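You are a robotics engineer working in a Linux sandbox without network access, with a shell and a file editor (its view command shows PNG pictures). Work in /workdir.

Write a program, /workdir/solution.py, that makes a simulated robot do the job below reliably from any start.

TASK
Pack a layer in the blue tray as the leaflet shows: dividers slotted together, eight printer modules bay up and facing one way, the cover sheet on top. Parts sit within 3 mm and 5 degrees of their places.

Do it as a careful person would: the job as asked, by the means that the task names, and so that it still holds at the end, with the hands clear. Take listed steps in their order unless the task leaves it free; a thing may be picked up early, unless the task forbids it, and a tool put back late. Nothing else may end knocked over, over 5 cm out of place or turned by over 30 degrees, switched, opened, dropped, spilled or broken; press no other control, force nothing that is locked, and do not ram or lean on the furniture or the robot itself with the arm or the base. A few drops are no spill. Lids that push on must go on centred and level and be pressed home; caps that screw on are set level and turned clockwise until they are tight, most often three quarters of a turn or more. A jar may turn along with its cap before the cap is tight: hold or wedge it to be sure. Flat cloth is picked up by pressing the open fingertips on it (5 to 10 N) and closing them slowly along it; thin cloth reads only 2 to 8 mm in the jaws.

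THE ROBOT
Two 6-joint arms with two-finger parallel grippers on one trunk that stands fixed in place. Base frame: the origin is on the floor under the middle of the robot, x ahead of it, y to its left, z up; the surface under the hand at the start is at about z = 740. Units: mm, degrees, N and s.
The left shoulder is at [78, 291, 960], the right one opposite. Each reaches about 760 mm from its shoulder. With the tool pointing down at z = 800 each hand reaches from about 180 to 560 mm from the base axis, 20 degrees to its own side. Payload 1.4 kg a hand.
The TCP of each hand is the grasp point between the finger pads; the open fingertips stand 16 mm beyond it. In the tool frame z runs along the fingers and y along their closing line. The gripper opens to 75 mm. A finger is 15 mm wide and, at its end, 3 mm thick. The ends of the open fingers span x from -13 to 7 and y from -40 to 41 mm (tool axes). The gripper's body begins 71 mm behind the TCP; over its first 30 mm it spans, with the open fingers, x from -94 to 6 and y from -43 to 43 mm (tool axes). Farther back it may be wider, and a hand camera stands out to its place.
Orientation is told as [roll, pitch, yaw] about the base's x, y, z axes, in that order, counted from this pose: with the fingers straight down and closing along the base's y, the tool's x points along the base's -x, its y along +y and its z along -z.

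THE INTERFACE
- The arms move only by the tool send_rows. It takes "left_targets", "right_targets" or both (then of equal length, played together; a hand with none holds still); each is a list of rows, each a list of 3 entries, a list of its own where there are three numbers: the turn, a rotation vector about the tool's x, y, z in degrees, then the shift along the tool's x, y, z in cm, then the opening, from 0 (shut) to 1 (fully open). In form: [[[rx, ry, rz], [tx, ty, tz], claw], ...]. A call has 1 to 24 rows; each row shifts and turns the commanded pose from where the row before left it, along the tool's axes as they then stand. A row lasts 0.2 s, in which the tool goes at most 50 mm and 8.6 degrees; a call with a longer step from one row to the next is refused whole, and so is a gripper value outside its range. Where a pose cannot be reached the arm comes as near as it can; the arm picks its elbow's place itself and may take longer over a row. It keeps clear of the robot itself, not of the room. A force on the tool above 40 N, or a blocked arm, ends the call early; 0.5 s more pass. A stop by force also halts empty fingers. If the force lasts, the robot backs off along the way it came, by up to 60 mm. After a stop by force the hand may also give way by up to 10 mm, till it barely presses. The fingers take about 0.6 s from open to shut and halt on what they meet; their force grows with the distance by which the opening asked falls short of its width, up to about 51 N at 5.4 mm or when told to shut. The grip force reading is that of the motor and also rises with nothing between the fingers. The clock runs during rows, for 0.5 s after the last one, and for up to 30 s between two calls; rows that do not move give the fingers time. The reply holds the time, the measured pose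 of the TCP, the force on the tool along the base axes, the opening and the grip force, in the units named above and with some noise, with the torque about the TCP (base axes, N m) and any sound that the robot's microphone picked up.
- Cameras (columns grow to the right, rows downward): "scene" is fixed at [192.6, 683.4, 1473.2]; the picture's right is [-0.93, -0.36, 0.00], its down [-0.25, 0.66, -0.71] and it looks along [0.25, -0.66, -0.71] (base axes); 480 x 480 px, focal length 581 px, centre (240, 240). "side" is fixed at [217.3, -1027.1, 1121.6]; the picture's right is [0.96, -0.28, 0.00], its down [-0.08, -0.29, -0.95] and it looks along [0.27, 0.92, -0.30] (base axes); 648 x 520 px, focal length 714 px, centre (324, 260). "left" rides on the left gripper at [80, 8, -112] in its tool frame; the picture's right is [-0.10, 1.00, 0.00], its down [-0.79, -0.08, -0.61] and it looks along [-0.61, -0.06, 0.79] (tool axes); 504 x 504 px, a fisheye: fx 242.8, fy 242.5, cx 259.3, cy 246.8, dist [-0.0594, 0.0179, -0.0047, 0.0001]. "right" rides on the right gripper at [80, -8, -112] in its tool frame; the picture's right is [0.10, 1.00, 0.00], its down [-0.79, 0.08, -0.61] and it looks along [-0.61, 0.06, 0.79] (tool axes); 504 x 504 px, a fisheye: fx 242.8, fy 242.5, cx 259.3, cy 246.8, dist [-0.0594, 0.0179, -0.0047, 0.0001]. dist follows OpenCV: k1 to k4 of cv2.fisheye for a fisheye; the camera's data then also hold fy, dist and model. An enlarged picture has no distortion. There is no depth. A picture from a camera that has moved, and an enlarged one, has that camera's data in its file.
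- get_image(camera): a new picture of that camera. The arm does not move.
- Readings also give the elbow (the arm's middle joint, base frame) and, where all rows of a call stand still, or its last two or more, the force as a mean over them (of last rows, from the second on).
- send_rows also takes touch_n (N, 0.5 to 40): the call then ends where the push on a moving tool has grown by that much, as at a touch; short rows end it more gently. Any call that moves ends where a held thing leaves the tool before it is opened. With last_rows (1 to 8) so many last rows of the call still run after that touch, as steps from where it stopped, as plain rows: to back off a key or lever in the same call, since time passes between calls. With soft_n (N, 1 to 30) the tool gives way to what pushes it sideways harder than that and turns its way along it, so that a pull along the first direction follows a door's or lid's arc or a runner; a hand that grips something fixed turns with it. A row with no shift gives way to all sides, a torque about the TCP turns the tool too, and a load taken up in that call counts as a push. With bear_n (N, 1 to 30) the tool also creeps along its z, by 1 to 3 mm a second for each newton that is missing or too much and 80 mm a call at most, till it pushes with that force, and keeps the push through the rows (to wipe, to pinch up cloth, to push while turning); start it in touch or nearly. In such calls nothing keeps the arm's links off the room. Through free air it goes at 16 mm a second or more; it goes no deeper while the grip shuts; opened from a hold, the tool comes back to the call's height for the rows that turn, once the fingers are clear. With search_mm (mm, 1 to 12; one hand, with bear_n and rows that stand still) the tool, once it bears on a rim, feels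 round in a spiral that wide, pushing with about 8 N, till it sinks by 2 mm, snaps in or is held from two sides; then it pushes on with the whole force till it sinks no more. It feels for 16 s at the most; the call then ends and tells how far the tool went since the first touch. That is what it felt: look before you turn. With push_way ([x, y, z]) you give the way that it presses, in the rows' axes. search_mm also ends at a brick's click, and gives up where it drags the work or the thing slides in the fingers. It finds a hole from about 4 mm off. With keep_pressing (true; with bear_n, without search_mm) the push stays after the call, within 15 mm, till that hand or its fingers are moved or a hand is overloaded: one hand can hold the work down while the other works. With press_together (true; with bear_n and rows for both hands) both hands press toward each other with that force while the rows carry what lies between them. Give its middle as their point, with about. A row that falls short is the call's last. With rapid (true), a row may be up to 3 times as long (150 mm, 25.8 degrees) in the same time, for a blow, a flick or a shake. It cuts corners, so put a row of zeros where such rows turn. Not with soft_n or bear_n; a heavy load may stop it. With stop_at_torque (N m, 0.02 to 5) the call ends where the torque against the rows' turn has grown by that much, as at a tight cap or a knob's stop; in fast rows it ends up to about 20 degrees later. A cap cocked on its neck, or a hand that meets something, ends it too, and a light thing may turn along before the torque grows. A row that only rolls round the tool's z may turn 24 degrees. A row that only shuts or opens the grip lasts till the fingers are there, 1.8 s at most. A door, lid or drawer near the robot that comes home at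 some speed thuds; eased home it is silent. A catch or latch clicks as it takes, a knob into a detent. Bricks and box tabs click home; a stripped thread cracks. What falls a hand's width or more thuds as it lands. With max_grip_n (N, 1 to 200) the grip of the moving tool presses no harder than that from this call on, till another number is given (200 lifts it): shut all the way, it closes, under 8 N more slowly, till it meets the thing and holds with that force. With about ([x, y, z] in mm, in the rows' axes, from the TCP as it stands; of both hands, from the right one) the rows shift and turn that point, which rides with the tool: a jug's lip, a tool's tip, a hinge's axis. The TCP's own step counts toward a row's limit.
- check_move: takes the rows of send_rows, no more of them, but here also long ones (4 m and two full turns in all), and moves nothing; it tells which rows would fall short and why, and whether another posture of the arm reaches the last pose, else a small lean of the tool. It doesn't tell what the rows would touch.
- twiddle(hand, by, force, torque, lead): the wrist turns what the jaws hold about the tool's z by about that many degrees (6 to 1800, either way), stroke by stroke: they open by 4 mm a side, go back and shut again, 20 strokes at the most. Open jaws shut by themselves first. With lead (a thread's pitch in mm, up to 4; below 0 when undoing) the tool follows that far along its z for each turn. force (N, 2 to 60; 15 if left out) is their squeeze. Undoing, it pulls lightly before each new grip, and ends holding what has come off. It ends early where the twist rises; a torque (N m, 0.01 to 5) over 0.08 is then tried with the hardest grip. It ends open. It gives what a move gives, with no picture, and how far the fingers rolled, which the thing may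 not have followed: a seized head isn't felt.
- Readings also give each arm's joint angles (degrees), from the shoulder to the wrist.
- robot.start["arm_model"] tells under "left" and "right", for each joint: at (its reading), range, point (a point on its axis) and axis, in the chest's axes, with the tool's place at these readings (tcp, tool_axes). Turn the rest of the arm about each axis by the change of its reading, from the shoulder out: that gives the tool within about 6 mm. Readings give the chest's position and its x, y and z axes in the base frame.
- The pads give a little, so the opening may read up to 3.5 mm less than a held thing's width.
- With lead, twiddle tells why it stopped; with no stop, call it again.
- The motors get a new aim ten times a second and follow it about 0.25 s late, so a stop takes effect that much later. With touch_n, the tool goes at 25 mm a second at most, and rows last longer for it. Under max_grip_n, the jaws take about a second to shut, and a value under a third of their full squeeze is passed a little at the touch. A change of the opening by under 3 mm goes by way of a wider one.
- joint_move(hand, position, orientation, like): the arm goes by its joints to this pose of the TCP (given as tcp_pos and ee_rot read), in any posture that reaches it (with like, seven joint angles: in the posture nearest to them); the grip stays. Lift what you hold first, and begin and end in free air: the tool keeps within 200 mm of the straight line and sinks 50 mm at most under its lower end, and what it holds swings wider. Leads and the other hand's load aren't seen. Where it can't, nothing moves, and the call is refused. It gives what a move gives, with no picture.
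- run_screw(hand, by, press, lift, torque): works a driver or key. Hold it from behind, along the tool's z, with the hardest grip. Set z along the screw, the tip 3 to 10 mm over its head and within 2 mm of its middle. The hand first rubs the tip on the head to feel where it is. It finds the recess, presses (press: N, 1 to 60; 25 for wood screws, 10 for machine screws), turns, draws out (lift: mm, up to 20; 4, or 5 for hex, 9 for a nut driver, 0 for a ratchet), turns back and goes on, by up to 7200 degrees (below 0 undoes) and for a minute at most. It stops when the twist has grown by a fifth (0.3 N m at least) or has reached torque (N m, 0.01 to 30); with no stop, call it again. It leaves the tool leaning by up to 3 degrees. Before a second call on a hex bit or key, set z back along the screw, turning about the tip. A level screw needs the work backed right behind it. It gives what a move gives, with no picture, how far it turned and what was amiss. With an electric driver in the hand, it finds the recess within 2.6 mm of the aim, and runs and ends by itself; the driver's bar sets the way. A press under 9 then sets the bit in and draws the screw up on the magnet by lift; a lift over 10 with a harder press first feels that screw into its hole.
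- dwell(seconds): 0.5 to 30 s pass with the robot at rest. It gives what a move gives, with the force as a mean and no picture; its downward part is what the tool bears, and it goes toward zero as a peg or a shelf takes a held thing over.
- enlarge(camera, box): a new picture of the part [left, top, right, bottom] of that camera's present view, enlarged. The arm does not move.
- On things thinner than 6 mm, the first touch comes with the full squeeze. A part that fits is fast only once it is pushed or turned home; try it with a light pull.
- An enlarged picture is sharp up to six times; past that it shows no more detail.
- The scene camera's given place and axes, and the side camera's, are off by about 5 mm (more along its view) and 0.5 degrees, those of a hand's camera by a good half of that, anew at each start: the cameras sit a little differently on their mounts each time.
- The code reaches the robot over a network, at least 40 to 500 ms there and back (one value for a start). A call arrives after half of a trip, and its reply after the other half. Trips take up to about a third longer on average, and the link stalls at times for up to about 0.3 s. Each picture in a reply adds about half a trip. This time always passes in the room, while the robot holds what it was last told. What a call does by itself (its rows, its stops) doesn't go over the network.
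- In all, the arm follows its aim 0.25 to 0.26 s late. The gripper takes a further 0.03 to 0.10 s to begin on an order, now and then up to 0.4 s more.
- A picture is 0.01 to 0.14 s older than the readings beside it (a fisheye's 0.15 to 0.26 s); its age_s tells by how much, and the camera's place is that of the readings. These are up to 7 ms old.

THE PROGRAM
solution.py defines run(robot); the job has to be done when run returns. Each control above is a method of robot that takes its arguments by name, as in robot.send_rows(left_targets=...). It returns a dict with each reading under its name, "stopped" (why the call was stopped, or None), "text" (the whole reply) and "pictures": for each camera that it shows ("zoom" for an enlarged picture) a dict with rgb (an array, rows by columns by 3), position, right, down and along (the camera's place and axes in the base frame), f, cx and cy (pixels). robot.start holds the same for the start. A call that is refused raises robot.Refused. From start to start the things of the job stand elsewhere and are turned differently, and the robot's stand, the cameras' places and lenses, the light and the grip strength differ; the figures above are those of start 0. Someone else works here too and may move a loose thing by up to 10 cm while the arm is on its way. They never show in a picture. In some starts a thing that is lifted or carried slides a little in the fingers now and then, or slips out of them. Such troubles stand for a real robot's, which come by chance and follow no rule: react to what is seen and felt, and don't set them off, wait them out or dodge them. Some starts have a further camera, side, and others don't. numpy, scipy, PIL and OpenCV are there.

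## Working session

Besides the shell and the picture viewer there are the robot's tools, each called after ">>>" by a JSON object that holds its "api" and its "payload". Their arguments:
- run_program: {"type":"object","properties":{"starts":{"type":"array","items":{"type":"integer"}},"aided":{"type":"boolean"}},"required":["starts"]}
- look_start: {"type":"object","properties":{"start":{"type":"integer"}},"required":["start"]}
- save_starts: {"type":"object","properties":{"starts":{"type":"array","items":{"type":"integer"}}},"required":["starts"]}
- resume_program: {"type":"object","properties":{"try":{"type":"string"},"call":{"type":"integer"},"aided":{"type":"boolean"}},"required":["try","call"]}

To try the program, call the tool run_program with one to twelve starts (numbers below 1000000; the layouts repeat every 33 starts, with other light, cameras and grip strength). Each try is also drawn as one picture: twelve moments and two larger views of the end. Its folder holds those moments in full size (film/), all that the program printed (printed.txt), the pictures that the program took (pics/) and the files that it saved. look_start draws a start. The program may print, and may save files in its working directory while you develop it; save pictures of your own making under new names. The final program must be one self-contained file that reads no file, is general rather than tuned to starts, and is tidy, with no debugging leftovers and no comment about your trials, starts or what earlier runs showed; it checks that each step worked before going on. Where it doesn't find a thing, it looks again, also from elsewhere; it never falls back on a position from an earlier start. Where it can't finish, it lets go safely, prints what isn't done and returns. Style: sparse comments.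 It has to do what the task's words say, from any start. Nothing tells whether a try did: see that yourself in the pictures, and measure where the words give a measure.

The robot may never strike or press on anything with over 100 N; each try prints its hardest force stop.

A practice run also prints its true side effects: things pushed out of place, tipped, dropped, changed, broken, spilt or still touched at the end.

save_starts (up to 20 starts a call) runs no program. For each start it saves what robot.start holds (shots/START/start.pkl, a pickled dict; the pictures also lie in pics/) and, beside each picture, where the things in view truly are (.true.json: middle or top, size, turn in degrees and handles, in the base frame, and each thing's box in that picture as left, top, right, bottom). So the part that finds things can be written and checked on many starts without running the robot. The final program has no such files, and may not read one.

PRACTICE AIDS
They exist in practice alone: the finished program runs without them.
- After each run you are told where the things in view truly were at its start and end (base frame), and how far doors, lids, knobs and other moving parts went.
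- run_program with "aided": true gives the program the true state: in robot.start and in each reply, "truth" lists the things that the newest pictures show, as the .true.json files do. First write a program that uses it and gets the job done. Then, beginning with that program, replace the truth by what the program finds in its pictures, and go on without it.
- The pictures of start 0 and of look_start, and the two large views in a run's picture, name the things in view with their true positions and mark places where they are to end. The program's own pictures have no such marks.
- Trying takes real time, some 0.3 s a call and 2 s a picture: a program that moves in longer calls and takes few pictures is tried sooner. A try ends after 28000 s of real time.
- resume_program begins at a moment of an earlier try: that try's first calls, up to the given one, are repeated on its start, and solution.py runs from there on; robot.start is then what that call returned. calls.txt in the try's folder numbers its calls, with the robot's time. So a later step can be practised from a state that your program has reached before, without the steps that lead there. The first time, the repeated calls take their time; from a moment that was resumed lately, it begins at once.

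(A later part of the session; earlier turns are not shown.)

```bash
cd /workdir; cat dev/modules.py
```

```text
from strips import *  # dev

CELLS = [frame([x, y, 20]) for y in (35, -35) for x in (123, 41, -41, -123)]
TIPPED, BAR = frame([0, 9, -16], rx(-24)) @ frame([0, -9, 16]), np.array([0, 23, 14.8])
LOOKOUTS = ((430, 190), (660, 150), (330, -60), (280, 250), (620, 350), (620, -10), (430, 380), (240, 60))
FLOOR_MIDDLE, FLOOR_REACH, FLOOR_CELL = np.array([500.0, 50.0]), 550, 5.0
# The walls of a module that can be pinched: the way each faces, its distance from the middle, its thickness, its cost.
WALLS = ((0, 33.3, 3.5, 0), (180, 33.3, 3.5, 0), (90, 18.8, 15.0, 3), (270, 27.8, 1.6, 8))
PATIENT = (12, 8, 5, 5, 3, 3, 1.8, 1.2)

Grip = collections.namedtuple("Grip", "held taken thickness cost")
Move = collections.namedtuple("Move", "cost arm module grip")


def module_grips(height, leans):
    """Pinches of a wall down to a height, as held and as taken: taken at a lean, the module swings into line."""
    grips = []
    for wall, heading, tilt, lean in itertools.product(WALLS, (1, -1), (-15, 0, 10, 20, 30, 38, 44, 49), leans):
        angle, distance, thickness, cost = wall
        along = -8.5 * math.cos(math.radians(angle)) - heading * (4.3 - 0.2 * tilt)
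        tip = frame(R=rz(angle)) @ frame([distance, along, height + 5.5 * abs(math.sin(math.radians(tilt)))])
        tool = pinch([0, 0, 0], 90 * heading, tilt)
        cost += 0.1 * abs(tilt - 10) + 0.5 * max(tilt - 38, 0) + 0.5 * lean
        grips.append(Grip(tip @ tool, tip @ frame([0, 0, -lean / 14], ry(lean)) @ tool, thickness, cost))
    return grips


CELL_GRIPS, RELAY_GRIPS = module_grips(5.5, (0,)), module_grips(1.5, (0, 15, 30, 42, 52, 60))


def restings(T, eye):
    """The poses on the table, upright and tipped on its head, in which a module's white bar shows where it does at T."""
    sight = apply(T, BAR) - eye
    for rest in (np.eye(4), TIPPED):
        pose = frame([0, 0, TABLE + 17], rz(yaw_of(T))) @ rest
        bar = apply(pose, BAR)
        yield frame(eye + sight * (bar[2] - eye[2]) / sight[2] - bar) @ pose


def hand_points(opening):
    """Points on the fingers, the hand's body and its camera."""
    rings = ((16, -7, 3), (3, -18, 5), (-10, -30, 8), (-32, -50, 17), (-60, -94, 27))
    points = [box((back, (back + 5) / 2, 5), np.outer((-1, 1), (opening / 2, opening / 2 + thick)).ravel(), (z,))
              for z, back, thick in rings]
    body = [box((-96, -44, 8), (-50, 0, 50), (-66, -100)), box((-82, -6), (-38, 38), (-170, -240)),
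            box((40, 72, 100), (-22, 22), (-134, -106))]
    return np.vstack(points + body)


class Modules(Dividers):
    """Brings the modules to their cells, by way of a free spot on the table where one grip cannot do it."""

    def __init__(self, robot):
        super().__init__(robot)
        self.packed, self.verdicts, self.pinched = {}, [0] * len(CELLS), None
        size = round(2 * FLOOR_REACH / FLOOR_CELL) + 1
        self.floor, self.mapped = np.zeros((2, size, size), np.uint8)
        self.headroom = np.full((size, size), 99.0)

    @property
    def modules(self):
        return [b for b in self.things if b.shape is MODULE]

    @property
    def loose(self):
        return [b for b in self.modules if b not in self.packed.values()]

    def grid(self, points):
        index = np.round((points[..., :2] - FLOOR_MIDDLE + FLOOR_REACH) / FLOOR_CELL).astype(int)
        return tuple(np.clip(index, 0, len(self.floor) - 1).T[::-1])

    def map_floor(self, arm, view):
        """Notes where the table is bare, and how far each spot is from tall things at the back of it."""
        maps, _ = overhead(view, arm.riders, FLOOR_MIDDLE, FLOOR_REACH, TABLE, FLOOR_CELL)
        self.floor |= maps["mat"] + maps["tan"] + maps["blue"] > 0.6
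        self.mapped |= maps["seen"] > 0
        for module in self.modules:
            row, column = self.grid(module.world[:3, 3])
            cv2.circle(self.floor, (int(column), int(row)), 10, 1, -1)
        tall = cv2.morphologyEx(self.mapped & (1 - self.floor), cv2.MORPH_OPEN, np.ones((8, 8), np.uint8))
        tall[:, :self.grid(self.tray.pose[:3, 3])[1]] = 0
        self.headroom = np.minimum(cv2.distanceTransform(1 - tall, cv2.DIST_L2, 3), 20) * FLOOR_CELL

    def fit_module(self, views, module, guesses, free, radii, least, tag=""):
        """Tells whether a module fits; a weak fit is tried to either side too, as grey brackets mimic the bar's ends."""
        if not self.choose(views, module, guesses, free, radii, 0.7 * least, 0.8, tag):
            return False
        if module.score < 0.8 and free[module][0] > 1:
            self.choose(views, module, [module.pose @ frame([x, 0, 0]) for x in (4, -4)], free, FINE, module.score, 0.8, tag)
        return module.score > least

    def sight_loose(self, arm, module):
        """Fits a module that rests on the table, where it was or near there."""
        view, eye, start = arm.picture(module.corners, 0.12), arm.camera.world[:3, 3], module.pose

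        def guesses():
            yield start
            yield from restings(start, eye)
            yield from restings(self.search(arm, view, MODULE, TABLE + 30, start[:2, 3], 30)[0][1], eye)
            yield from restings(start @ frame(BAR, rz(180)) @ frame(-BAR), eye)
        return self.fit_module([view], module, guesses(), {module: (8, 8, 4, 6, 5, 8)}, PATIENT, 0.56, "module")

    def sight_in_tray(self, arm, module):
        """Fits a module in the tray: as seated, by its white parts, or else as lying askew."""
        views = [arm.picture(), arm.picture(module.corners, 0.1)]
        start, seated, around = module.pose, level(module.pose, 20), {self.tray: flat(3, 1), arm.hand: HAND_SIGMA}
        module.shaded = True
        if self.fit_module(views, module, [seated], {module: (3, 3, 0.3, 0.5, 0.5, 4), **around}, NEAR[1:], 0.62, "packed"):
            return True
        module.shaded, module.pose = False, start
        leans = [seated @ twist([0, 0, 8, a, b, 0]) for a, b in ((18, 0), (-18, 0), (0, 16), (0, -16))]
        return self.fit_module(views, module, [start] + leans, {module: (6, 6, 6, 9, 9, 9), **around}, PATIENT, 0.65, "askew")

    def sight_held(self, arm, others=()):
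        """Finds how the module sits in the fingers, between whose pads it can slide and swing."""
        module = arm.held
        view, start, across = arm.picture(module.corners, 0.12), module.pose, np.abs(module.pose[1, :3])
        slides = [TIPS @ twist([x, 0, z, 0, swing, 0]) @ inv(TIPS) @ start
                  for x, z, swing in ((0, 0, 0), (0, 4, 0), (0, 0, 16), (0, 0, -16), (8, 0, 0), (-8, 0, 0))]
        module.shaded = False
        if (self.fit_module([view], module, slides, {module: np.r_[4 - 3.5 * across, 3 + 4 * across]}, NEAR, 0.55, "held")
                or self.fit_module([view], module, [start, *others], {module: (5, 5, 5, 9, 9, 9)}, PATIENT, 0.6, "loosely")):
            note("   held", apply(inv(module.pose), TIPS[:3, 3]), untwist(inv(start) @ module.pose), module.shares)  # dev
            if MODULE.distance(apply(inv(module.pose), [[0, 0, 13]]))[0] < 5:
                self.pinched = module.pose
                return
        module.pose = start
        arm.put_back()
        raise Trouble("a module does not sit in the fingers as it should")

    def survey(self, places=(), least=1):
        """Looks for the loose modules afresh, from one place after another till all are accounted for."""
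        lost = [b for b in self.loose if b not in (self.left.held, self.right.held)]
        self.things = [b for b in self.things if b not in lost]
        for count, (x, y) in enumerate([*places, *LOOKOUTS], 1):
            arm = self.left if y > -20 else self.right
            self.vantage(arm, np.array([x, y, TABLE]), 360, 58)
            view = arm.picture()
            for merit, T in self.search(arm, view, MODULE, TABLE + 30, (x, y), 290, 12):
                sight = apply(inv(arm.camera.world), T[:3, 3])
                if merit > 0.72 and np.abs(sight[:2]).max() < 1.15 * sight[2] and T[1, 3] > self.tray.pose[1, 3] - 330:
                    self.consider(arm, Body(MODULE, T))
            self.map_floor(arm, view)
            if len(self.modules) >= len(CELLS) and count >= least:
                return

    def consider(self, arm, module):
        """Takes a close look at what may be a module, and adds it to the known things if it is a new one."""
        def new():
            return all(np.linalg.norm(b.world[:3, 3] - module.world[:3, 3]) > 42 for b in self.modules)
        if np.all(np.abs(apply(inv(self.tray.pose), module.pose[:3, 3])[:2]) < (170, 75)):
            module.put_on(self.tray)
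        if not new(): return  # dev
        if new() and (self.sight_in_tray if module.on else self.sight_loose)(arm, module) and new():
            self.things.append(module)
        note("candidate", module.world[:2, 3], module in self.things, module.score, math.degrees(math.acos(module.pose[2, 2])), versus(module, "printer"))  # dev

    def obstacles(self, *ignored):
        bodies = [b for b in self.things if b not in ignored and b.on not in (self.left.hand, self.right.hand)]
        frames = np.array([inv(b.world @ frame(b.shape.bounds.mean(0))) for b in bodies] + [np.eye(4)])
        return frames, np.array([np.ptp(b.shape.bounds, axis=0) / 2 for b in bodies] + [(2000, 2000, TABLE)])

    def around(self, module, in_tray):
        """What the hand has to keep clear of when it takes or leaves a module."""
        return self.obstacles(module, *[b for b in self.things if in_tray and b.shape in (TRAY, LONG, SHORT)])

    def strain(self, arm, T, opening, obstacles):
        """The cost of a tool pose, for nearness to the arm's limits and to other things."""
        if margin(ik(arm.side, T)) < 0:
            return np.inf
        points, (frames, halves) = apply(T, hand_points(opening)), obstacles
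        local = points @ frames[:, :3, :3].transpose(0, 2, 1) + frames[:, None, :3, 3]
        clearance = (np.abs(local) - halves[:, None]).max(2).min()
        room = comfort(arm, T, arm.above(T)) if clearance > 2.5 else -1
        if room < 3.5:
            return np.inf
        cramped = self.headroom[self.grid(points[points[:, 2] < TABLE + 125])].min() < 8
        return 0.8 * max(15 - room, 0) + 2 * max(8 - room, 0) + 2 * max(9 - clearance, 0) + 25 * cramped

    def endings(self, index, module=None):
        """The ways in which an arm can hold a module in a cell."""
        obstacles, cell = self.around(module, True), self.tray.pose @ CELLS[index]
        options = [(arm, grip) for arm in self.arms for grip in CELL_GRIPS]
        moves = [Move(grip.cost + self.strain(arm, cell @ grip.held, grip.thickness + 5, obstacles), arm, None, grip)
                 for arm, grip in options]
        return sorted((m for m in moves if m.cost < np.inf), key=lambda m: m.cost)

    def takings(self, module, pose, moves):
        """Those of the moves that can begin with the module at a pose, with that cost added."""
        obstacles, gap = self.around(module, module.on is self.tray), 8 if module.on is self.tray else 20
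        moves = [m._replace(module=module, cost=m.cost + self.strain(m.arm, pose @ m.grip.taken, m.grip.thickness + gap, obstacles))
                 for m in moves]
        return sorted((m for m in moves if m.cost < np.inf), key=lambda m: m.cost)

    def free_spots(self, module):
        """Bare places between the arms, the handiest first."""
        bare = cv2.distanceTransform(self.floor, cv2.DIST_L2, 3) * FLOOR_CELL
        points = box(np.arange(250, 560, 15), np.arange(-200, 330, 15), (TABLE + 16.5,))
        frames, halves = self.obstacles(module)
        local = points @ frames[:-1, :3, :3].transpose(0, 2, 1) + frames[:-1, None, :3, 3]
        room = np.linalg.norm(np.maximum(np.abs(local) - halves[:-1, None], 0)[..., :2], axis=2).min(0)
        cost = np.linalg.norm(points[:, :2] - [350, -20], axis=1) + 4 * np.maximum(75 - room, 0)
        spots = []
        for i in np.argsort(cost):
            if room[i] > 54 and bare[self.grid(points[i])] > 36 and all(np.linalg.norm(points[i] - s) > 50 for s in spots):
                spots.append(points[i])
        return spots[:8]

    def plan_relay(self, beginnings, endings):
        """The best of these moves of one module to a free spot from which one of the endings can take it."""
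        module, best = beginnings[0].module, (np.inf, None, None)
        obstacles, probe = self.around(module, False), module.on
        module.on = None
        for rank, spot in enumerate(self.free_spots(module)):
            for yaw in range(0, 360, 20):
                place = frame(spot, rz(yaw))
                onward = min([m.cost for m in self.takings(module, place, endings)] + [90 + abs(wrap(yaw + 70)) / 10]) + 1.5 * rank
                for move in beginnings:
                    if onward + move.cost < best[0]:
                        cost = onward + move.cost + self.strain(move.arm, place @ move.grip.held, move.grip.thickness + 12, obstacles)
                        best = min(best, (cost, move, place), key=lambda option: option[0])
        module.on = probe
        return best

    def plan_move(self, index):
        """The next move toward filling a cell, and the place where it leaves the module."""
        cell, misplaced = Body(None, CELLS[index], self.tray), self.packed.get(index)
        endings = self.endings(index, misplaced)
        if not endings:
            raise Trouble("a cell is out of reach")
        arm = next((arm for arm in self.arms if arm.held), None)
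        if arm:
            move = Move(0, arm, arm.held, Grip(inv(arm.held.pose), None, arm.width, 0))
            if self.strain(arm, cell.world @ move.grip.held, arm.width + 5, self.around(arm.held, True)) < np.inf:
                return move, cell
            direct, groups = [], [[move]]
        else:
            modules = [misplaced] if misplaced else [b for b in self.loose if b.on] or self.loose
            direct = sorted((m for b in modules for m in self.takings(b, b.world, endings)[:1]), key=lambda m: m.cost)
            if direct and direct[0].cost < endings[0].cost + 25:
                return direct[0], cell
            options = [Move(grip.cost, arm, None, grip) for arm in self.arms for grip in RELAY_GRIPS]
            groups = sorted(filter(None, (self.takings(b, b.world, options)[:24] for b in modules)), key=lambda g: g[0].cost)
        for group in groups:
            cost, move, place = self.plan_relay(group, endings[:10])
            if direct and direct[0].cost < cost + 15:
                break
            if move:
                return move, Body(None, place)
        if direct:
            return direct[0], cell
        raise Trouble("no module can be brought to its cell")

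    def forget(self, module):
        self.packed = {i: b for i, b in self.packed.items() if b is not module}

    def find_tray(self, arm):
        """Brings the tray's place up to date; tells whether it was about where it had been."""
        before = self.tray.pose
        if self.relocate(arm, self.tray, TABLE + 22):
            return np.linalg.norm(untwist(inv(before) @ self.tray.pose)) < 15
        self.look_for(arm, self.tray, TABLE + 22, "tray")
        return False

    def hover(self, arm, module, grip, opening):
        """Brings the open fingers over a module, and finds its place from there."""
        for attempt in range(4):
            before = module.world
            arm.travel(arm.above(before @ grip.taken))
            if module.on and not self.find_tray(arm):
                continue
            if not (self.sight_in_tray if module.on else self.sight_loose)(arm, module):
                if module in self.loose:
                    self.survey([before[:2, 3]])
                break
            note("   at module", untwist(inv(before) @ module.world), module.shares, versus(module, "printer"))  # dev
            if self.strain(arm, module.world @ grip.taken, opening, self.around(module, module.on is not None)) == np.inf:
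                raise Trouble("a module needs another grip")
            if np.linalg.norm(untwist(inv(before) @ module.world)) < 14:
                return
        raise Trouble("a module was not where it had been")

    def pick_module(self, arm, module, grip):
        opening = grip.thickness + (8 if module.on else 20)
        arm.jaws(opening)
        self.hover(arm, module, grip, opening)
        T = module.world @ grip.taken
        arm.line(lifted(T, 15))
        arm.trim(lifted(T, 15), gauge(TIPS, (2.5, 1.2 if module.on else 3, 3, 2, 2, 2)), 3)
        arm.line(T, step=6, free=False)
        arm.trim(T, gauge(TIPS, (2.5, 3, 1.2, 2, 2, 2)), 3, free=False)
        miss = untwist(inv(T) @ arm.pose) * [1, 0, 1, 0, 1, 0]
        arm.jaws(0)
        note("   gripped", arm.width, untwist(inv(T) @ arm.pose))  # dev
        if not 0.55 * grip.thickness < arm.width < grip.thickness + 4.5:
            raise Trouble("a module was missed")
        self.forget(module)
        stood, rise = inv(arm.pose) @ module.world, 32 if module.on else 15
        arm.grasp(module, inv(grip.held @ twist(miss)))
        arm.line(lifted(arm.pose, rise), step=6, free=False)
        self.sight_held(arm, [between(module.pose, stood, s) for s in (0.5, 1)])

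    def watch_module(self, arm, cell):
        """The held module's twist from its cell, as new pictures show it; None if it has shifted in the fingers."""
        module = arm.held
        views = [arm.picture(), arm.picture(module.corners, 0.1)]
        module.pose, module.shaded = self.pinched, module.world[2, 3] < TABLE + 36
        self.study(views, {module: (1, 1, 1, 2, 2, 2), self.tray: flat(3, 1), arm.hand: HAND_SIGMA}, NEAR[1:], "watch")
        note("   watch", untwist(inv(cell.world) @ module.world), "in hand", untwist(inv(self.pinched) @ module.pose), module.shares, self.tray.shares)  # dev
        if self.tray.score < 0.45:
            raise Trouble("the tray was lost from sight")
        if module.score > 0.5:
            return untwist(inv(cell.world) @ module.world)
        module.pose = self.pinched

    def put_module(self, arm, place):
        module = arm.held
        away = module.pose[:3, :2].T @ (module.pose[:3, 3] - TIPS[:3, 3])

        def goal(height):
            return place.world @ frame([*(0.4 * away / np.linalg.norm(away)), height]) @ inv(module.pose)
        for attempt in range(3):
            arm.travel(arm.above(goal(0)))
            if not place.on or self.find_tray(arm):
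                break
        self.sight_held(arm)
        if place.on:
            self.lower_into_cell(arm, place, goal)
        else:
            arm.line(goal(12))
            arm.line(goal(-1), step=5, free=False)
        arm.release(arm.width + (6 if place.on else 12), place.on)
        arm.line(lifted(arm.pose, 14), step=5, free=False)
        arm.line(arm.above(arm.pose, 25), free=False)

    def lower_into_cell(self, arm, cell, goal):
        module, inside = arm.held, False
        for attempt in range(4):
            if not inside:
                arm.line(goal(28), step=8, free=not attempt)
                if attempt:
                    self.sight_held(arm)
                    self.watch_module(arm, cell)
                arm.trim(goal(28), gauge(module.pose, (1.2, 1.2, 3, 1.2, 1.2, 1.2)), 3)
            arm.line(goal(4), step=6, free=False)
            miss = self.watch_module(arm, cell)
            if miss is not None and miss[2] < 11:
                arm.trim(goal(3), gauge(module.pose, (0.6, 0.7, 1.5, 1.0, 1.0, 1.0)), 3, free=False)
                scale = gauge(module.pose, (0.5, 0.6, 0.7, 1, 1, 1))
                arm.nudge(scale @ untwist(inv(arm.pose) @ goal(-0.5)), scale, free=False)
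                miss = self.watch_module(arm, cell)
            inside = miss is not None and miss[2] < 6
            if inside and np.linalg.norm(miss[:2]) < 1.4 + 0.2 * attempt and miss[2] < 2.5 and np.abs(miss[3:]).max() < 2.5:
                return
        if not inside:
            raise Trouble("a module does not go into its cell")

    def inspect(self, arm, index):
        """Measures a packed module; one that does not show well keeps its place, unless its cell is bare."""
        module = self.packed[index]
        before = module.pose
        if not self.sight_in_tray(arm, module):
            module.pose = before
            maps, _ = overhead(arm.lens, arm.riders, module.world[:2, 3], 12, TABLE + 26, 3.0)
            note("   unseen", (maps["blue"] + maps["tan"]).mean())  # dev
            if (maps["blue"] + maps["tan"]).mean() > 0.5:
                self.forget(module)
                self.survey([module.world[:2, 3]])
        note("   packed", index, untwist(inv(CELLS[index]) @ module.pose), "moved", untwist(inv(before) @ module.pose)[:2], module.shares, in_tray("printer"))  # dev

    def sits_well(self, index, allowed=3.0):
        miss = untwist(inv(CELLS[index]) @ self.packed[index].pose)
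        return np.linalg.norm(miss[:2]) < allowed and abs(miss[2]) < 2.8 and np.linalg.norm(miss[3:]) < 4.2

    def fill_cell(self, index):
        """Moves modules till the cell holds one that sits well; each correction is judged a little more leniently."""
        for attempt in range(8):
            if index in self.packed:
                self.verdicts[index] += 1
                if self.sits_well(index, min(1.95 + 0.25 * self.verdicts[index], 3.0)) or self.verdicts[index] > 5:
                    return
            elif not self.loose:
                self.survey()
            move, place = self.plan_move(index)
            note("MOVE", index, move.arm.side, "cell" if place.on else "relay", move.cost, move.module.world[:3, 3], yaw_of(move.module.world), "grip", move.grip.thickness, move.grip.cost, place.world[:3, 3])  # dev
            if move.arm.held is None:
                self.pick_module(move.arm, move.module, move.grip)
            self.put_module(move.arm, place)
            if place.on:
                self.packed[index] = move.module
                self.inspect(move.arm, index)
        raise Trouble("a module does not come to sit in its place")
```

```bash
cd /workdir; cat dev/job.py dev/shapes.py dev/find.py dev/log.py
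```

```text
from modules import *  # dev

COVER_SEAT, COVER_TOP = frame([0, 0, 37]), TABLE + 38
COVER_IN_HAND = (1.0, 1.0, 1.5, 2, 2, 1)


def cover_grips():
    """Pinches of the bridge between the holes, or else of the strip between a hole and a long edge."""
    spots = [(0, 0, 90, 24, 0)] + [(x, y, 0, 64, 12) for x in (-24, 24) for y in (-44, 44)]
    grips = []
    for (x, y, yaw, width, cost), flip, tilt in itertools.product(spots, (0, 180), range(0, 36, 5)):
        tool = frame([x, y, 0], rz(yaw + flip)) @ pinch([0.11 * tilt - 2, 0, -2.8 - 0.075 * tilt], 0, tilt)
        grips.append(Grip(tool, tool, width, cost + 0.3 * abs(tilt - 20)))
    return grips


class Job(Modules):
    """The whole job: each step is tried again, after a new look, when it runs into trouble."""

    def __init__(self, robot):
        super().__init__(robot)
        self.cover = None

    def find_cover(self):
        self.things = [b for b in self.things if b is not self.cover]
        self.cover = Body(COVER, frame([*(self.tray.pose[:2, 3] - [60, 305]), COVER_TOP - 1.5]))
        self.look_for(self.right, self.cover, COVER_TOP, "cover")
        self.things.append(self.cover)
        note("cover", versus(self.cover, "cover sheet"))  # dev

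    def cover_seat(self, held):
        """The half turn of the cover on the tray that the arm does best, and its comfort there."""
        seats = [COVER_SEAT @ frame(R=rz(a)) for a in (0, 180)]
        ends = [self.tray.pose @ seat @ held for seat in seats]
        rooms = [comfort(self.right, T, self.right.above(T)) for T in ends]
        return seats[int(np.argmax(rooms))], max(rooms)

    def plan_cover(self):
        arm, best = self.right, (np.inf, None)
        for grip in cover_grips():
            T = self.cover.world @ grip.taken
            room = min(comfort(arm, T, arm.above(T)), self.cover_seat(grip.held)[1])
            cost = grip.cost + 2 * max(12 - room, 0)
            if room > 3.5 and cost < best[0]:
                best = cost, grip
        if best[1] is None:
            raise Trouble("the cover is out of reach")
        return best[1]

    def pick_cover(self):
        arm, cover = self.right, self.cover
        cover.put_on(None)
        for attempt in range(4):
            grip, before = self.plan_cover(), cover.pose
            arm.jaws(grip.thickness + 21)
            arm.travel(arm.above(cover.pose @ grip.taken, 55))
            if not self.relocate(arm, cover, cover.pose[2, 3] + 1.5):
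                self.look_for(arm, cover, cover.pose[2, 3] + 1.5, "cover")
            elif np.linalg.norm(untwist(inv(before) @ cover.pose)) < 12:
                break
        else:
            raise Trouble("the cover does not stay in view")
        arm.line(lifted(cover.pose @ grip.taken, 14))
        self.study([arm.picture()], {cover: flat(2, 0.7), arm.hand: HAND_SIGMA}, NEAR, "holes")
        T = cover.pose @ grip.taken
        arm.trim(lifted(T, 12), gauge(TIPS, (2, 2, 3, 1.5, 2, 1.5)), 3)
        arm.line(T, step=5, free=False)
        arm.trim(T, gauge(TIPS, (2, 2.5, 0.9, 1.2, 2, 1.5)), 3, free=False)
        arm.jaws(0)
        note("   gripped", arm.width, untwist(inv(T) @ arm.pose), cover.shares, versus(cover, "cover sheet"))  # dev
        if abs(arm.width - grip.thickness) > 7:
            raise Trouble("the cover was missed")
        arm.grasp(cover, inv(arm.pose) @ cover.pose)
        arm.line(lifted(arm.pose, 15), step=5, free=False)
        if not self.choose([arm.picture()], cover, [cover.pose], {cover: (3, 3, 2, 3, 3, 3)}, NEAR, 0.55, tag="held"):
            arm.put_back()
            raise Trouble("the cover does not sit in the fingers as it should")

    def watch_cover(self, seat, sigma=COVER_IN_HAND):
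        """The cover's twist from its seat, as both cameras show it; a low cover hides the tray, which then counts as known."""
        tray = self.tray
        tray.shaded = self.cover.world[2, 3] < COVER_TOP + 25
        free = {tray: flat(0.2, 0.06)} if tray.shaded else {tray: flat(3, 1), self.left.hand: WATCHER_SIGMA}
        self.study(self.both_views(self.cover), {**free, self.right.hand: HAND_SIGMA, self.cover: sigma}, NEAR, "cover")
        note("   cover", untwist(inv(tray.pose @ seat) @ self.cover.world), self.cover.shares, tray.shares, in_tray("cover sheet"))  # dev
        seen, tray.shaded = self.cover.score > 0.4 and (tray.shaded or tray.score > 0.4), False
        if not seen:
            raise Trouble("the cover or the tray was lost from sight")
        return untwist(inv(tray.pose @ seat) @ self.cover.world)

    def put_cover(self):
        arm, cover = self.right, self.cover
        seat = self.cover_seat(inv(cover.pose))[0]

        def goal(height):
            return self.tray.pose @ seat @ frame([0, 0, height]) @ inv(cover.pose)
        if abs(wrap(yaw_of(cover.world) - yaw_of(self.tray.pose @ seat))) > 30:
            arm.line(lifted(arm.pose, 35), free=False)
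            middle = between(cover.world, self.tray.pose @ seat @ frame([0, 0, 50]), 0.5)
            middle[0, 3] = np.clip(middle[0, 3], 370, self.tray.pose[0, 3] - 20)
            arm.travel(middle @ inv(cover.pose))
        arm.travel(goal(45))
        self.post_watcher(self.tray.pose @ seat, 138)
        self.watch_cover(seat)
        arm.line(goal(9), step=8)
        self.watch_cover(seat)
        for attempt in range(3):
            arm.trim(goal(6), gauge(cover.pose, (0.7, 0.7, 2, 1, 0.6, 0.4)), 4)
            arm.line(goal(-1), step=3, free=False)
            miss = self.watch_cover(seat)
            if np.linalg.norm(miss[:2]) < 1.1 + 0.3 * attempt and abs(miss[5]) < 1:
                break
            if attempt < 2:
                arm.line(goal(7), step=4, free=False)
        arm.release(arm.width + 14, self.tray)
        arm.line(lifted(arm.pose, 15), step=5, free=False)
        arm.line(arm.above(arm.pose, 30), free=False)
        return seat

    def place_cover(self):
        if self.right.held is None:
            self.left.park(False)
            self.pick_cover()
        miss = self.watch_cover(self.put_cover(), (3, 3, 1, 1, 1, 2))
        if np.linalg.norm(miss[:2]) > 2.2 or abs(miss[2]) > 3 or np.linalg.norm(miss[3:]) > 2:
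            raise Trouble("the cover does not sit in its place")

    def check_cells(self):
        """Looks at every packed module once more, and puts right those that were disturbed."""
        arm = self.right
        for x in (82, -82):
            self.vantage(arm, apply(self.tray.pose, [x, 0, 20]), 230, 70)
            self.find_tray(arm)
            for index in [i for i in self.packed if CELLS[i][0, 3] * x > 0]:
                self.inspect(arm, index)
        for index in range(len(CELLS)):
            self.fill_cell(index)

    def recover(self):
        """Frees the arms after a trouble, and looks for what has left the fingers."""
        for arm in self.arms:
            if not arm.synced:
                arm.sync()
            lost = arm.held if arm.width < 0.7 else None
            if lost:
                arm.release(20)
                self.things.remove(lost)
            elif arm.held is None and arm.claw == 0:
                arm.jaws(arm.width + 12)
            arm.rise()
            if lost and lost.shape is MODULE:
                self.survey([lost.pose[:2, 3]])

    def persist(self, step, *args):
        for attempt in range(5):
            try:
                if attempt:
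                    self.recover()
                return step(*args)
            except (Trouble, self.robot.Refused) as trouble:
                reason = str(trouble)
                note("TROUBLE", step.__name__, args, reason)  # dev
                dev_trouble(reason)  # dev
        raise Trouble(reason)

    def withdraw(self):
        """Puts back whatever is held where it was taken, and brings the arms clear."""
        for arm in self.arms:
            if arm.held:
                arm.put_back()
            arm.rise()
        for arm in self.arms:
            arm.park(False)


def run(robot):
    robot = Spy(robot)  # dev
    job = Job(robot)  # final
    job, first = dev_begin(robot)  # dev
    steps = [("finding the tray", job.calibrate_arms), ("finding the modules", job.survey, (), 3),
             ("finding the cover", job.find_cover), ("finding the dividers", job.find_rack), ("reaching the tray", job.draw_tray)]
    steps += [(f"divider {i + 1}", job.place_divider, i) for i in range(len(SEATS))]
    steps += [(f"module {i + 1}", job.fill_cell, i) for i in range(len(CELLS))]
    steps += [("checking the modules", job.check_cells), ("the cover", job.place_cover)]
    for i, (name, *step) in enumerate(steps):
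        if i < first or dev_skip(job, i): continue  # dev
        note("STEP", name); save_state(job, i)  # dev
        try:
            job.persist(*step)
        except Trouble as trouble:
            print(f"Not done ({trouble}):", ", ".join(name for name, *_ in steps[i:]))
            break
        except Exception: dev_crash(); break  # dev
    for index in job.packed:
        if not job.sits_well(index):
            print(f"Not done: module {index + 1} sits off its place.")
    _DEV["cap"] = 1e9  # dev
    try:
        job.persist(job.withdraw)
    except Trouble as trouble:
        print(f"The arms could not be brought clear ({trouble}).")
    dev_end()  # dev
from vis import *  # dev

TABLE = 740.0


def prism(axis, span, polygon):
    return np.array([np.insert(np.array(p, float), axis, s) for p in polygon for s in span])


def circle(a, b, r, n=10):
    return [(a + r * math.cos(t), b + r * math.sin(t)) for t in np.arange(n) * 2 * math.pi / n]


def tray_shape():
    """It is measured by its rim, and by its foot when the cover shades the rim."""
    section = np.array([(2.8, 0), (0.82, 0.82), (0, 2.8), (0, 20.8), (0.35, 21.65), (1.2, 22), (1.8, 22), (2.65, 21.65), (3, 20.8), (3, 0)])
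    parts = [(box((-162.5, 162.5), (-68.5, 68.5), (0.5, 4)), BLUE)]
    for s in (-1, 1):
        parts.append((prism(0, (-164.5, 164.5), [(s * (71.5 - d), z) for d, z in section]), BLUE))
        parts.append((prism(1, (-70.5, 70.5), [(s * (165.5 - d), z) for d, z in section]), BLUE))
    shape = Shape(parts, 4.0)
    x, y, z = np.abs(shape.point.T)
    shape.in_light, shape.in_shade, shape.rim = z > 20, z < 4, (np.abs(z - 20.8) < 0.1) & ((x > 165.4) | (y > 71.4))
    return shape


def finger_shape(sign):
    levels = ((16, -7.1, 0, 2.9), (-10.5, -29.8, 0.8, 6.8), (-32, -50, 2.3, 14.1), (-60, -94, 1.5, 25), (-72, -94, 1.5, 25))
    rings = [box((back, 5.3), (sign * inner, sign * (inner + thick)), (z,)) for z, back, inner, thick in levels]
    return Shape([(np.vstack(rings[i:i + 2]), DARK if i < 2 else MIXED) for i in range(4)], 1.5)


def module_shape():
    """x runs from the gears to the lever, y toward the print head, z out of the bay."""
    plate = ([(9, -16), (-14.7, -16), (-23.7, -11.3), (-29.7, -0.3), (-29.8, 10.6), (-10, 12.2), (11.5, 12.2), (11.5, -7.3)],
             [(11.5, -7.3), (26.3, -5.1), (26.5, 12.7), (23.1, 15.7), (9.1, 15.7), (6.3, 12.2)],
             [(-29.8, 10.6), (-24.8, 15.7), (-12.8, 15.7), (-10, 12.2)])
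    bay = [(-28.9, 10.8), (-28.6, 0.6), (-26, -5.6), (-22.6, -10.1), (-18.3, -13), (-13.6, -14.7), (8.4, -14.9), (10.5, 10.5)]
    boxes = [((-32, 32), (8, 24.7), (-7, 10.5), DARK), ((-27.7, 27.7), (20.6, 24.5), (10, 14.6), DARK),
             ((-27.7, 27.7), (20.6, 25.5), (14.6, 14.8), WHITE), ((-27.7, 27.7), (24.5, 25.5), (10, 14.8), WHITE),
             ((32.8, 35.7), (13.3, 21.8), (9.3, 15), WHITE), ((-35.9, -31), (-2.2, 4.9), (-1.3, 9.6), DARK),
             ((-7.5, 3), (22, 27.5), (-2.5, 7), MIXED), ((-20.5, -14), (22, 30), (0, 7), MIXED), ((13, 24), (22, 27), (-0.5, 6), MIXED),
             ((-36, -32), (-12.5, -4.7), (-2.6, 7.9), MIXED), ((32, 36), (-16.2, 8.4), (-8.4, 5.4), MIXED),
             ((-35, 31), (12, 25), (-9.5, -6), MIXED)]
    for s in (-1, 1):
        boxes += [((31 * s, 35.9 * s), (-21.8, -12.1), (3, 10.5), DARK), ((31 * s, 35.8 * s), (14.2, 23.9), (-3.2, 7.6), DARK),
                  ((28.8 * s, 30.9 * s), (11, 25.2), (11, 15), MIXED)]
    parts = [(prism(0, (31.1 * s, 32.8 * s), p), DARK) for p in plate for s in (-1, 1)] + [(prism(0, (-32, 32), bay), DARK)]
    parts += [(prism(0, (-37, -32), circle(*gear, 6)), MIXED) for gear in ((12.7, 9.9, 3.5), (19.9, 2.1, 4.8))]
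    shape = Shape(parts + [(box(x, y, z), material) for x, y, z, material in boxes], 2.5)
    shape.in_shade = shape.material == WHITE
    return shape


def divider_shape(length, slots, up, gap=1.9, flare=1.6):
    """x along the strip, z up from its middle; the slots open upward or downward."""
    half = length / 2
    parts = [(box((-half, half), (-1.5, 1.5), (0, -11 * up)), TAN)]
    for a, b in zip([None] + slots, slots + [None]):
        left = [(-half, 0), (-half, 11)] if a is None else [(a + gap, 0), (a + gap, 8), (a + gap + flare, 11)]
        right = [(half, 0), (half, 11)] if b is None else [(b - gap, 0), (b - gap, 8), (b - gap - flare, 11)]
        parts.append((prism(1, (-1.5, 1.5), [(x, z * up) for x, z in left + right]), TAN))
    return Shape(parts, 2.0)


def cover_shape(hole=14.0, apart=24.0):
    """x along the sheet, the origin in its middle."""
    parts = [(box((-170, 170), (hole * s, 76 * s), (-1.5, 1.5)), TAN) for s in (-1, 1)]
    parts += [(box(((apart + hole) * s, 170 * s), (-hole, hole), (-1.5, 1.5)), TAN) for s in (-1, 1)]
    parts.append((box((hole - apart, apart - hole), (-hole, hole), (-1.5, 1.5)), TAN))
    for x in (-apart, apart):
        rim = circle(x, 0, hole, 12)
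        for a, b in zip(rim, rim[1:] + rim[:1]):
            corner = (x + math.copysign(hole, a[0] + b[0] - 2 * x), math.copysign(hole, a[1] + b[1]))
            parts.append((prism(2, (-1.5, 1.5), [a, b, corner]), TAN))
    return Shape(parts, 4.0)


TRAY, MODULE, COVER = tray_shape(), module_shape(), cover_shape()
LONG, SHORT = divider_shape(324, [-82, 0, 82], 1), divider_shape(136, [0], -1)
RACK = Shape([(box((-60, 60), (-56, 56), (0, 5)), DARK)]
             + [(box((34 * s, 60 * s), (-56, 56), (0, 13)), DARK) for s in (-1, 1)], 4.0)
STAND = Shape([(box((-140, 141), (-405, 405), (777, 851)), MIXED)], 500.0)
FINGERS = {s: finger_shape(s) for s in (-1, 1)}
PALM = Shape([(box((-96, 8), (-50, 50), (-170, -66)), MIXED), (box((-80, -8), (-36, 36), (-300, -170)), MIXED)], 50.0)
NAMES = {id(v): k for k, v in dict(TRAY=TRAY, MODULE=MODULE, COVER=COVER, LONG=LONG, SHORT=SHORT, RACK=RACK, FM=FINGERS[-1], FP=FINGERS[1], PALM=PALM, STAND=STAND).items()}  # dev
from arm import *  # dev


def overhead(view, riders, centre, reach, z, cell):
    """Colour classes on a level grid at height z, and the base position of the grid's first cell."""
    steps = np.arange(-reach, reach + 1e-6, cell)
    X = np.stack(np.broadcast_arrays(centre[0] + steps[None], centre[1] + steps[:, None], z), -1)
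    uv = view.pixels(X)
    hidden = np.zeros(view.rgb.shape[:2], np.uint8)
    for body in riders:
        for part in body.shape.parts:
            spots = np.concatenate([(part[:, None] * s + part[None] * (1 - s)).reshape(-1, 3) for s in (0.25, 0.5)])
            spots = np.clip(view.pixels(apply(body.world, spots)), -3000, 3000)
            cv2.fillConvexPoly(hidden, cv2.convexHull(spots.astype(np.int32)), 1)
    valid = view.inside(uv) & (view.sample(uv, cv2.dilate(hidden, np.ones((7, 7), np.uint8))) == 0)
    rgb = view.sample(uv, view.rgb) * (MAT / view.mat) + 1
    r, g, b = cv2.GaussianBlur(rgb, (0, 0), 0.6).transpose(2, 0, 1)
    blue = ramp(b / g, 1.18, 1.26) * ramp(b / r, 1.35, 1.5) * ramp(b, 40, 70)
    tan = ramp(r / b, 1.1, 1.35) * ramp(r, 45, 75) * ramp(b / g, 0.35, 0.5)
    mat = ramp(g / r, 1.25, 1.5) * ramp(g, 30, 55) * (1 - blue)
    dark = (1 - mat) * (1 - blue) * (1 - tan) * ramp(-g, -150, -95)
    size = 2 * round(6 / cell) + 1
    ridge = cv2.morphologyEx(rgb.min(2).astype(np.float32), cv2.MORPH_TOPHAT, np.ones((size, size), np.uint8))
    white = ramp(ridge, 15, 80) * (1 - tan)
    maps = dict(blue=blue, tan=tan, mat=mat, dark=dark, white=white, seen=valid)
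    return {k: (m * valid).astype(np.float32) for k, m in maps.items()}, X[0, 0]


def band(x, y, near, far):
    return [(-x, x, y + near, y + far), (-x, x, -y - far, -y - near), (x + near, x + far, -y, y), (-x - far, -x - near, -y, y)]


# How things look from above: height of the origin under the top, grid cell, step and period of yaw,
# and (colour, weight, rectangles) terms.
PATTERNS = {
    TRAY: (22, 3.0, 3, 180, [("blue", 1, [(-165, 165, -71, 71)]), ("mat", -1, [(-165, 165, -71, 71)]),
                             ("blue", -0.7, band(165, 71, 3, 30)), ("mat", 0.3, band(165, 71, 3, 30))]),
    COVER: (1.5, 3.0, 3, 180, [("tan", 1.2, [(-170, 170, -76, 76)]), ("tan", -0.8, band(170, 76, 3, 22)),
                               ("tan", -0.4, [(-33, -15, -9, 9), (15, 33, -9, 9)])]),
    LONG: (11, 2.0, 1.5, 180, [("tan", 1.2, [(-162, 162, -2.5, 2.5)]), ("tan", -1, band(162, 3, 3, 22))]),
    SHORT: (11, 2.0, 3, 180, [("tan", 1.2, [(-68, 68, -2.5, 2.5)]), ("tan", -0.7, band(68, 3, 3, 22)),
                              ("tan", -0.6, [(-90, -74, -3, 3), (74, 90, -3, 3)])]),
    RACK: (13, 2.0, 3, 180, [("dark", 1, [(-60, 60, -56, 56)]), ("dark", -0.8, band(60, 56, 3, 16)),
                             ("tan", 0.5, [(-60, 60, y - 5, y + 5) for y in (-45, -15, 15, 45)])]),
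    MODULE: (14, 1.5, 7.5, 360, [("white", 0.8, [(-28, 28, 20.5, 25.5)]), ("white", -0.5, [(-28, 28, -24, 9)]),
                                 ("dark", 0.6, [(-32, 32, -28, 11)]), ("dark", -0.3, band(36, 30, 2, 12))]),
}


def locate(view, riders, shape, top, centre, reach, count=1, apart=40.0):
    """The likeliest level poses of a shape near a place, as (merit, pose), for a given height of its top."""
    drop, cell, step, period, terms = PATTERNS[shape]
    half = math.ceil(max(math.hypot(max(-r[0], r[1]), max(-r[2], r[3])) for _, _, rects in terms for r in rects) / cell)
    maps, corner = overhead(view, riders, centre, cell * (half + round(reach / cell)), top, cell)
    gy, gx = np.mgrid[-half:half + 1, -half:half + 1] * cell
    best = angle = None
    for yaw in np.arange(0, period, step):
        c, s = math.cos(math.radians(yaw)), math.sin(math.radians(yaw))
        x, y = c * gx + s * gy, c * gy - s * gx
        kernels = {}
        for colour, weight, rects in terms:
            mask = sum((x >= r[0]) & (x <= r[1]) & (y >= r[2]) & (y <= r[3]) for r in rects)
            kernels[colour] = kernels.get(colour, 0) + weight * mask / mask.sum()
        merit = sum(cv2.matchTemplate(maps[k], v.astype(np.float32), cv2.TM_CCORR) for k, v in kernels.items())
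        if best is None:
            best, angle = merit, np.zeros_like(merit)
        angle[merit > best] = yaw
        best = np.maximum(best, merit)
    found = []
    for _ in range(count):
        j, i = np.unravel_index(best.argmax(), best.shape)
        found.append((float(best[j, i]), frame(corner + [(i + half) * cell, (j + half) * cell, -drop], rz(angle[j, i]))))
        cv2.circle(best, (int(i), int(j)), round(apart / cell), -1.0, -1)
    return found
import pickle, os, time as _time
import numpy as np, cv2
np.set_printoptions(precision=2, suppress=True, linewidth=200)
_DEV = dict(n=0, robot=None, calls=0, clock=0, t0=_time.time(), truth=None, cap=1750, troubles=[])
def note(*a):
    with open('log.txt', 'a') as f:
        print('[%d %.0f]' % (_DEV['calls'], _DEV['clock']), *[round(x, 2) if isinstance(x, float) else x for x in a], file=f)
class Spy:
    def __init__(s, r): s._r = r; _DEV['start'] = r.start; s.start = r.start; s.Refused = r.Refused; _DEV['truth'] = r.start.get('truth')
    def __getattr__(s, k):
        f = getattr(s._r, k)
        def call(**a):
            if _DEV['clock'] > _DEV['cap'] or _time.time() - _DEV['t0'] > _DEV['cap'] * 2.1: raise RuntimeError('dev cap')
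            _DEV['calls'] += 1
            r = f(**a); _DEV['clock'] = r.get('clock', _DEV['clock'])
            if r.get('truth'): _DEV['truth'] = r['truth']
            if 'sound' in r.get('text', '').lower() or 'thud' in r.get('text', '') : note('SOUND', [l for l in r['text'].splitlines() if 'sound' in l.lower() or 'thud' in l])
            return r
        return call
def keep(tag, views, bodies, before, free, measured, radii, **state):
    os.makedirs('looks', exist_ok=True); _DEV['n'] += 1
    allb = []
    for b in list(bodies) + [v.camera for v in views] + list(free):
        for c in b.lineage():
            if c not in allb: allb.append(c)
    pics = [dict(v.pic, cam=allb.index(v.camera), mat=v.mat, rgb=cv2.imencode('.jpg', np.asarray(v.pic['rgb'])[..., ::-1], [1, 98, cv2.IMWRITE_JPEG_SAMPLING_FACTOR, cv2.IMWRITE_JPEG_SAMPLING_FACTOR_444])[1]) for v in views]
    B = [dict(name=NAMES.get(id(b.shape)), pose=b.pose, before=before.get(b, b.pose), on=allb.index(b.on) if b.on else None, sigma=free.get(b), measured=b in measured, shaded=b.shaded, drawn=b in bodies) for b in allb]
    pickle.dump(dict(tag=tag, pics=pics, bodies=B, radii=radii, truth=_DEV['truth'], call=_DEV['calls'], **state), open('looks/%03d_%s.pkl' % (_DEV['n'], tag), 'wb'))
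    return _DEV['n']
def trace(*a):
    with open('moves.pkl', 'ab') as f: pickle.dump(a, f)
def truths(name): return [t for t in _DEV['truth'] or [] if name in t['name']]
def _T(t): return frame(t['centre'], rz(t['yaw']))
def versus(b, name):
    ts = truths(name)
    if not ts: return ''
    W = b.world; t = min(ts, key=lambda t: np.linalg.norm(W[:3, 3] - t['centre']))
    return 'vs truth %s yaw %.1f tilt %s' % (W[:3, 3] - t['centre'], (yaw_of(W) - t['yaw'] + 90) % 180 - 90, t['tilt'])
def in_tray(name):
    tr = truths('layer tray')
    if not tr: return ''
    T = frame(np.subtract(tr[0]['centre'], [0, 0, 11]), rz(tr[0]['yaw'] % 180 - 180))
    return ' '.join('%s/%d/%d' % (apply(inv(T), t['centre']).round(0), wrap(t['yaw'] - yaw_of(T)), t['tilt']) for t in truths(name) if np.all(np.abs(apply(inv(T), t['centre'])[:2]) < (175, 80)))
def dev_trouble(r): _DEV['troubles'].append(r)
def dev_end():
    tr = truths('layer tray'); txt = ''
    if tr:
        T = frame(np.subtract(tr[0]['centre'], [0, 0, 11]), rz(tr[0]['yaw'] % 180 - 180))
        for name, places in (('divider', SEATS), ('printer', CELLS), ('cover sheet', [COVER_SEAT])):
            e = [min(np.linalg.norm(apply(inv(T), t['centre']) - P[:3, 3]) for P in places) for t in truths(name)]
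            txt += ' %s %s' % (name[0].upper(), np.array([x for x in e if x < 40]).round(1))
    print('t %d wall %d troubles %d' % (_DEV['clock'], _time.time() - _DEV['t0'], len(_DEV['troubles'])), txt)
_STATE = None
def save_state(job, i):
    table = []; ids = {}
    def enc(o):
        if isinstance(o, Shape): return ('@shape', NAMES[id(o)])
        if o is job.robot: return ('@robot',)
        if isinstance(o, View): return ('@view', o.mat)
        if isinstance(o, (Body, Arm, Scene)):
            if id(o) not in ids:
                ids[id(o)] = k = len(table); table.append(None)
                table[k] = (type(o).__name__, {a: enc(v) for a, v in vars(o).items() if a != 'reply'})
            return ('@obj', ids[id(o)])
        if isinstance(o, (list, tuple)): return [enc(v) for v in o]
        if isinstance(o, dict): return {k: enc(v) for k, v in o.items()}
        return o
    enc(job); os.makedirs('states', exist_ok=True)
    import zlib
    lens = {a.side: {k: v for k, v in a.lens.pic.items() if k != 'rgb'} for a in job.arms}
    open('states/%02d_call%d.z' % (i, _DEV['calls']), 'wb').write(zlib.compress(pickle.dumps((i, table, lens))))
def load_state(robot):
    import zlib, base64
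    i, table, lens = pickle.loads(zlib.decompress(base64.b64decode(_STATE)))
    objs = [object.__new__(globals()[n]) for n, _ in table]
    shapes = {v: next(o for o in list(globals().values()) + list(FINGERS.values()) if id(o) == k) for k, v in NAMES.items()}
    def dec(o):
        if isinstance(o, tuple): return shapes[o[1]] if o[0] == '@shape' else robot if o[0] == '@robot' else o[1] if o[0] == '@view' else objs[o[1]]
        if isinstance(o, list): return [dec(v) for v in o]
        if isinstance(o, dict): return {k: dec(v) for k, v in o.items()}
        return o
    for o, (_, d) in zip(objs, table): vars(o).update({k: dec(v) for k, v in d.items()})
    for a in objs[0].arms: a.lens = View(dict(lens[a.side], rgb=np.zeros((504, 504, 3))), a.camera, a.lens)
    return objs[0], i
def dev_begin(robot):
    if _STATE: return load_state(robot)
    return Job(robot), 0
def dev_crash():
    import traceback; note(traceback.format_exc()); print('CRASH', traceback.format_exc()[-300:])
def dev_skip(job, i): return False
```

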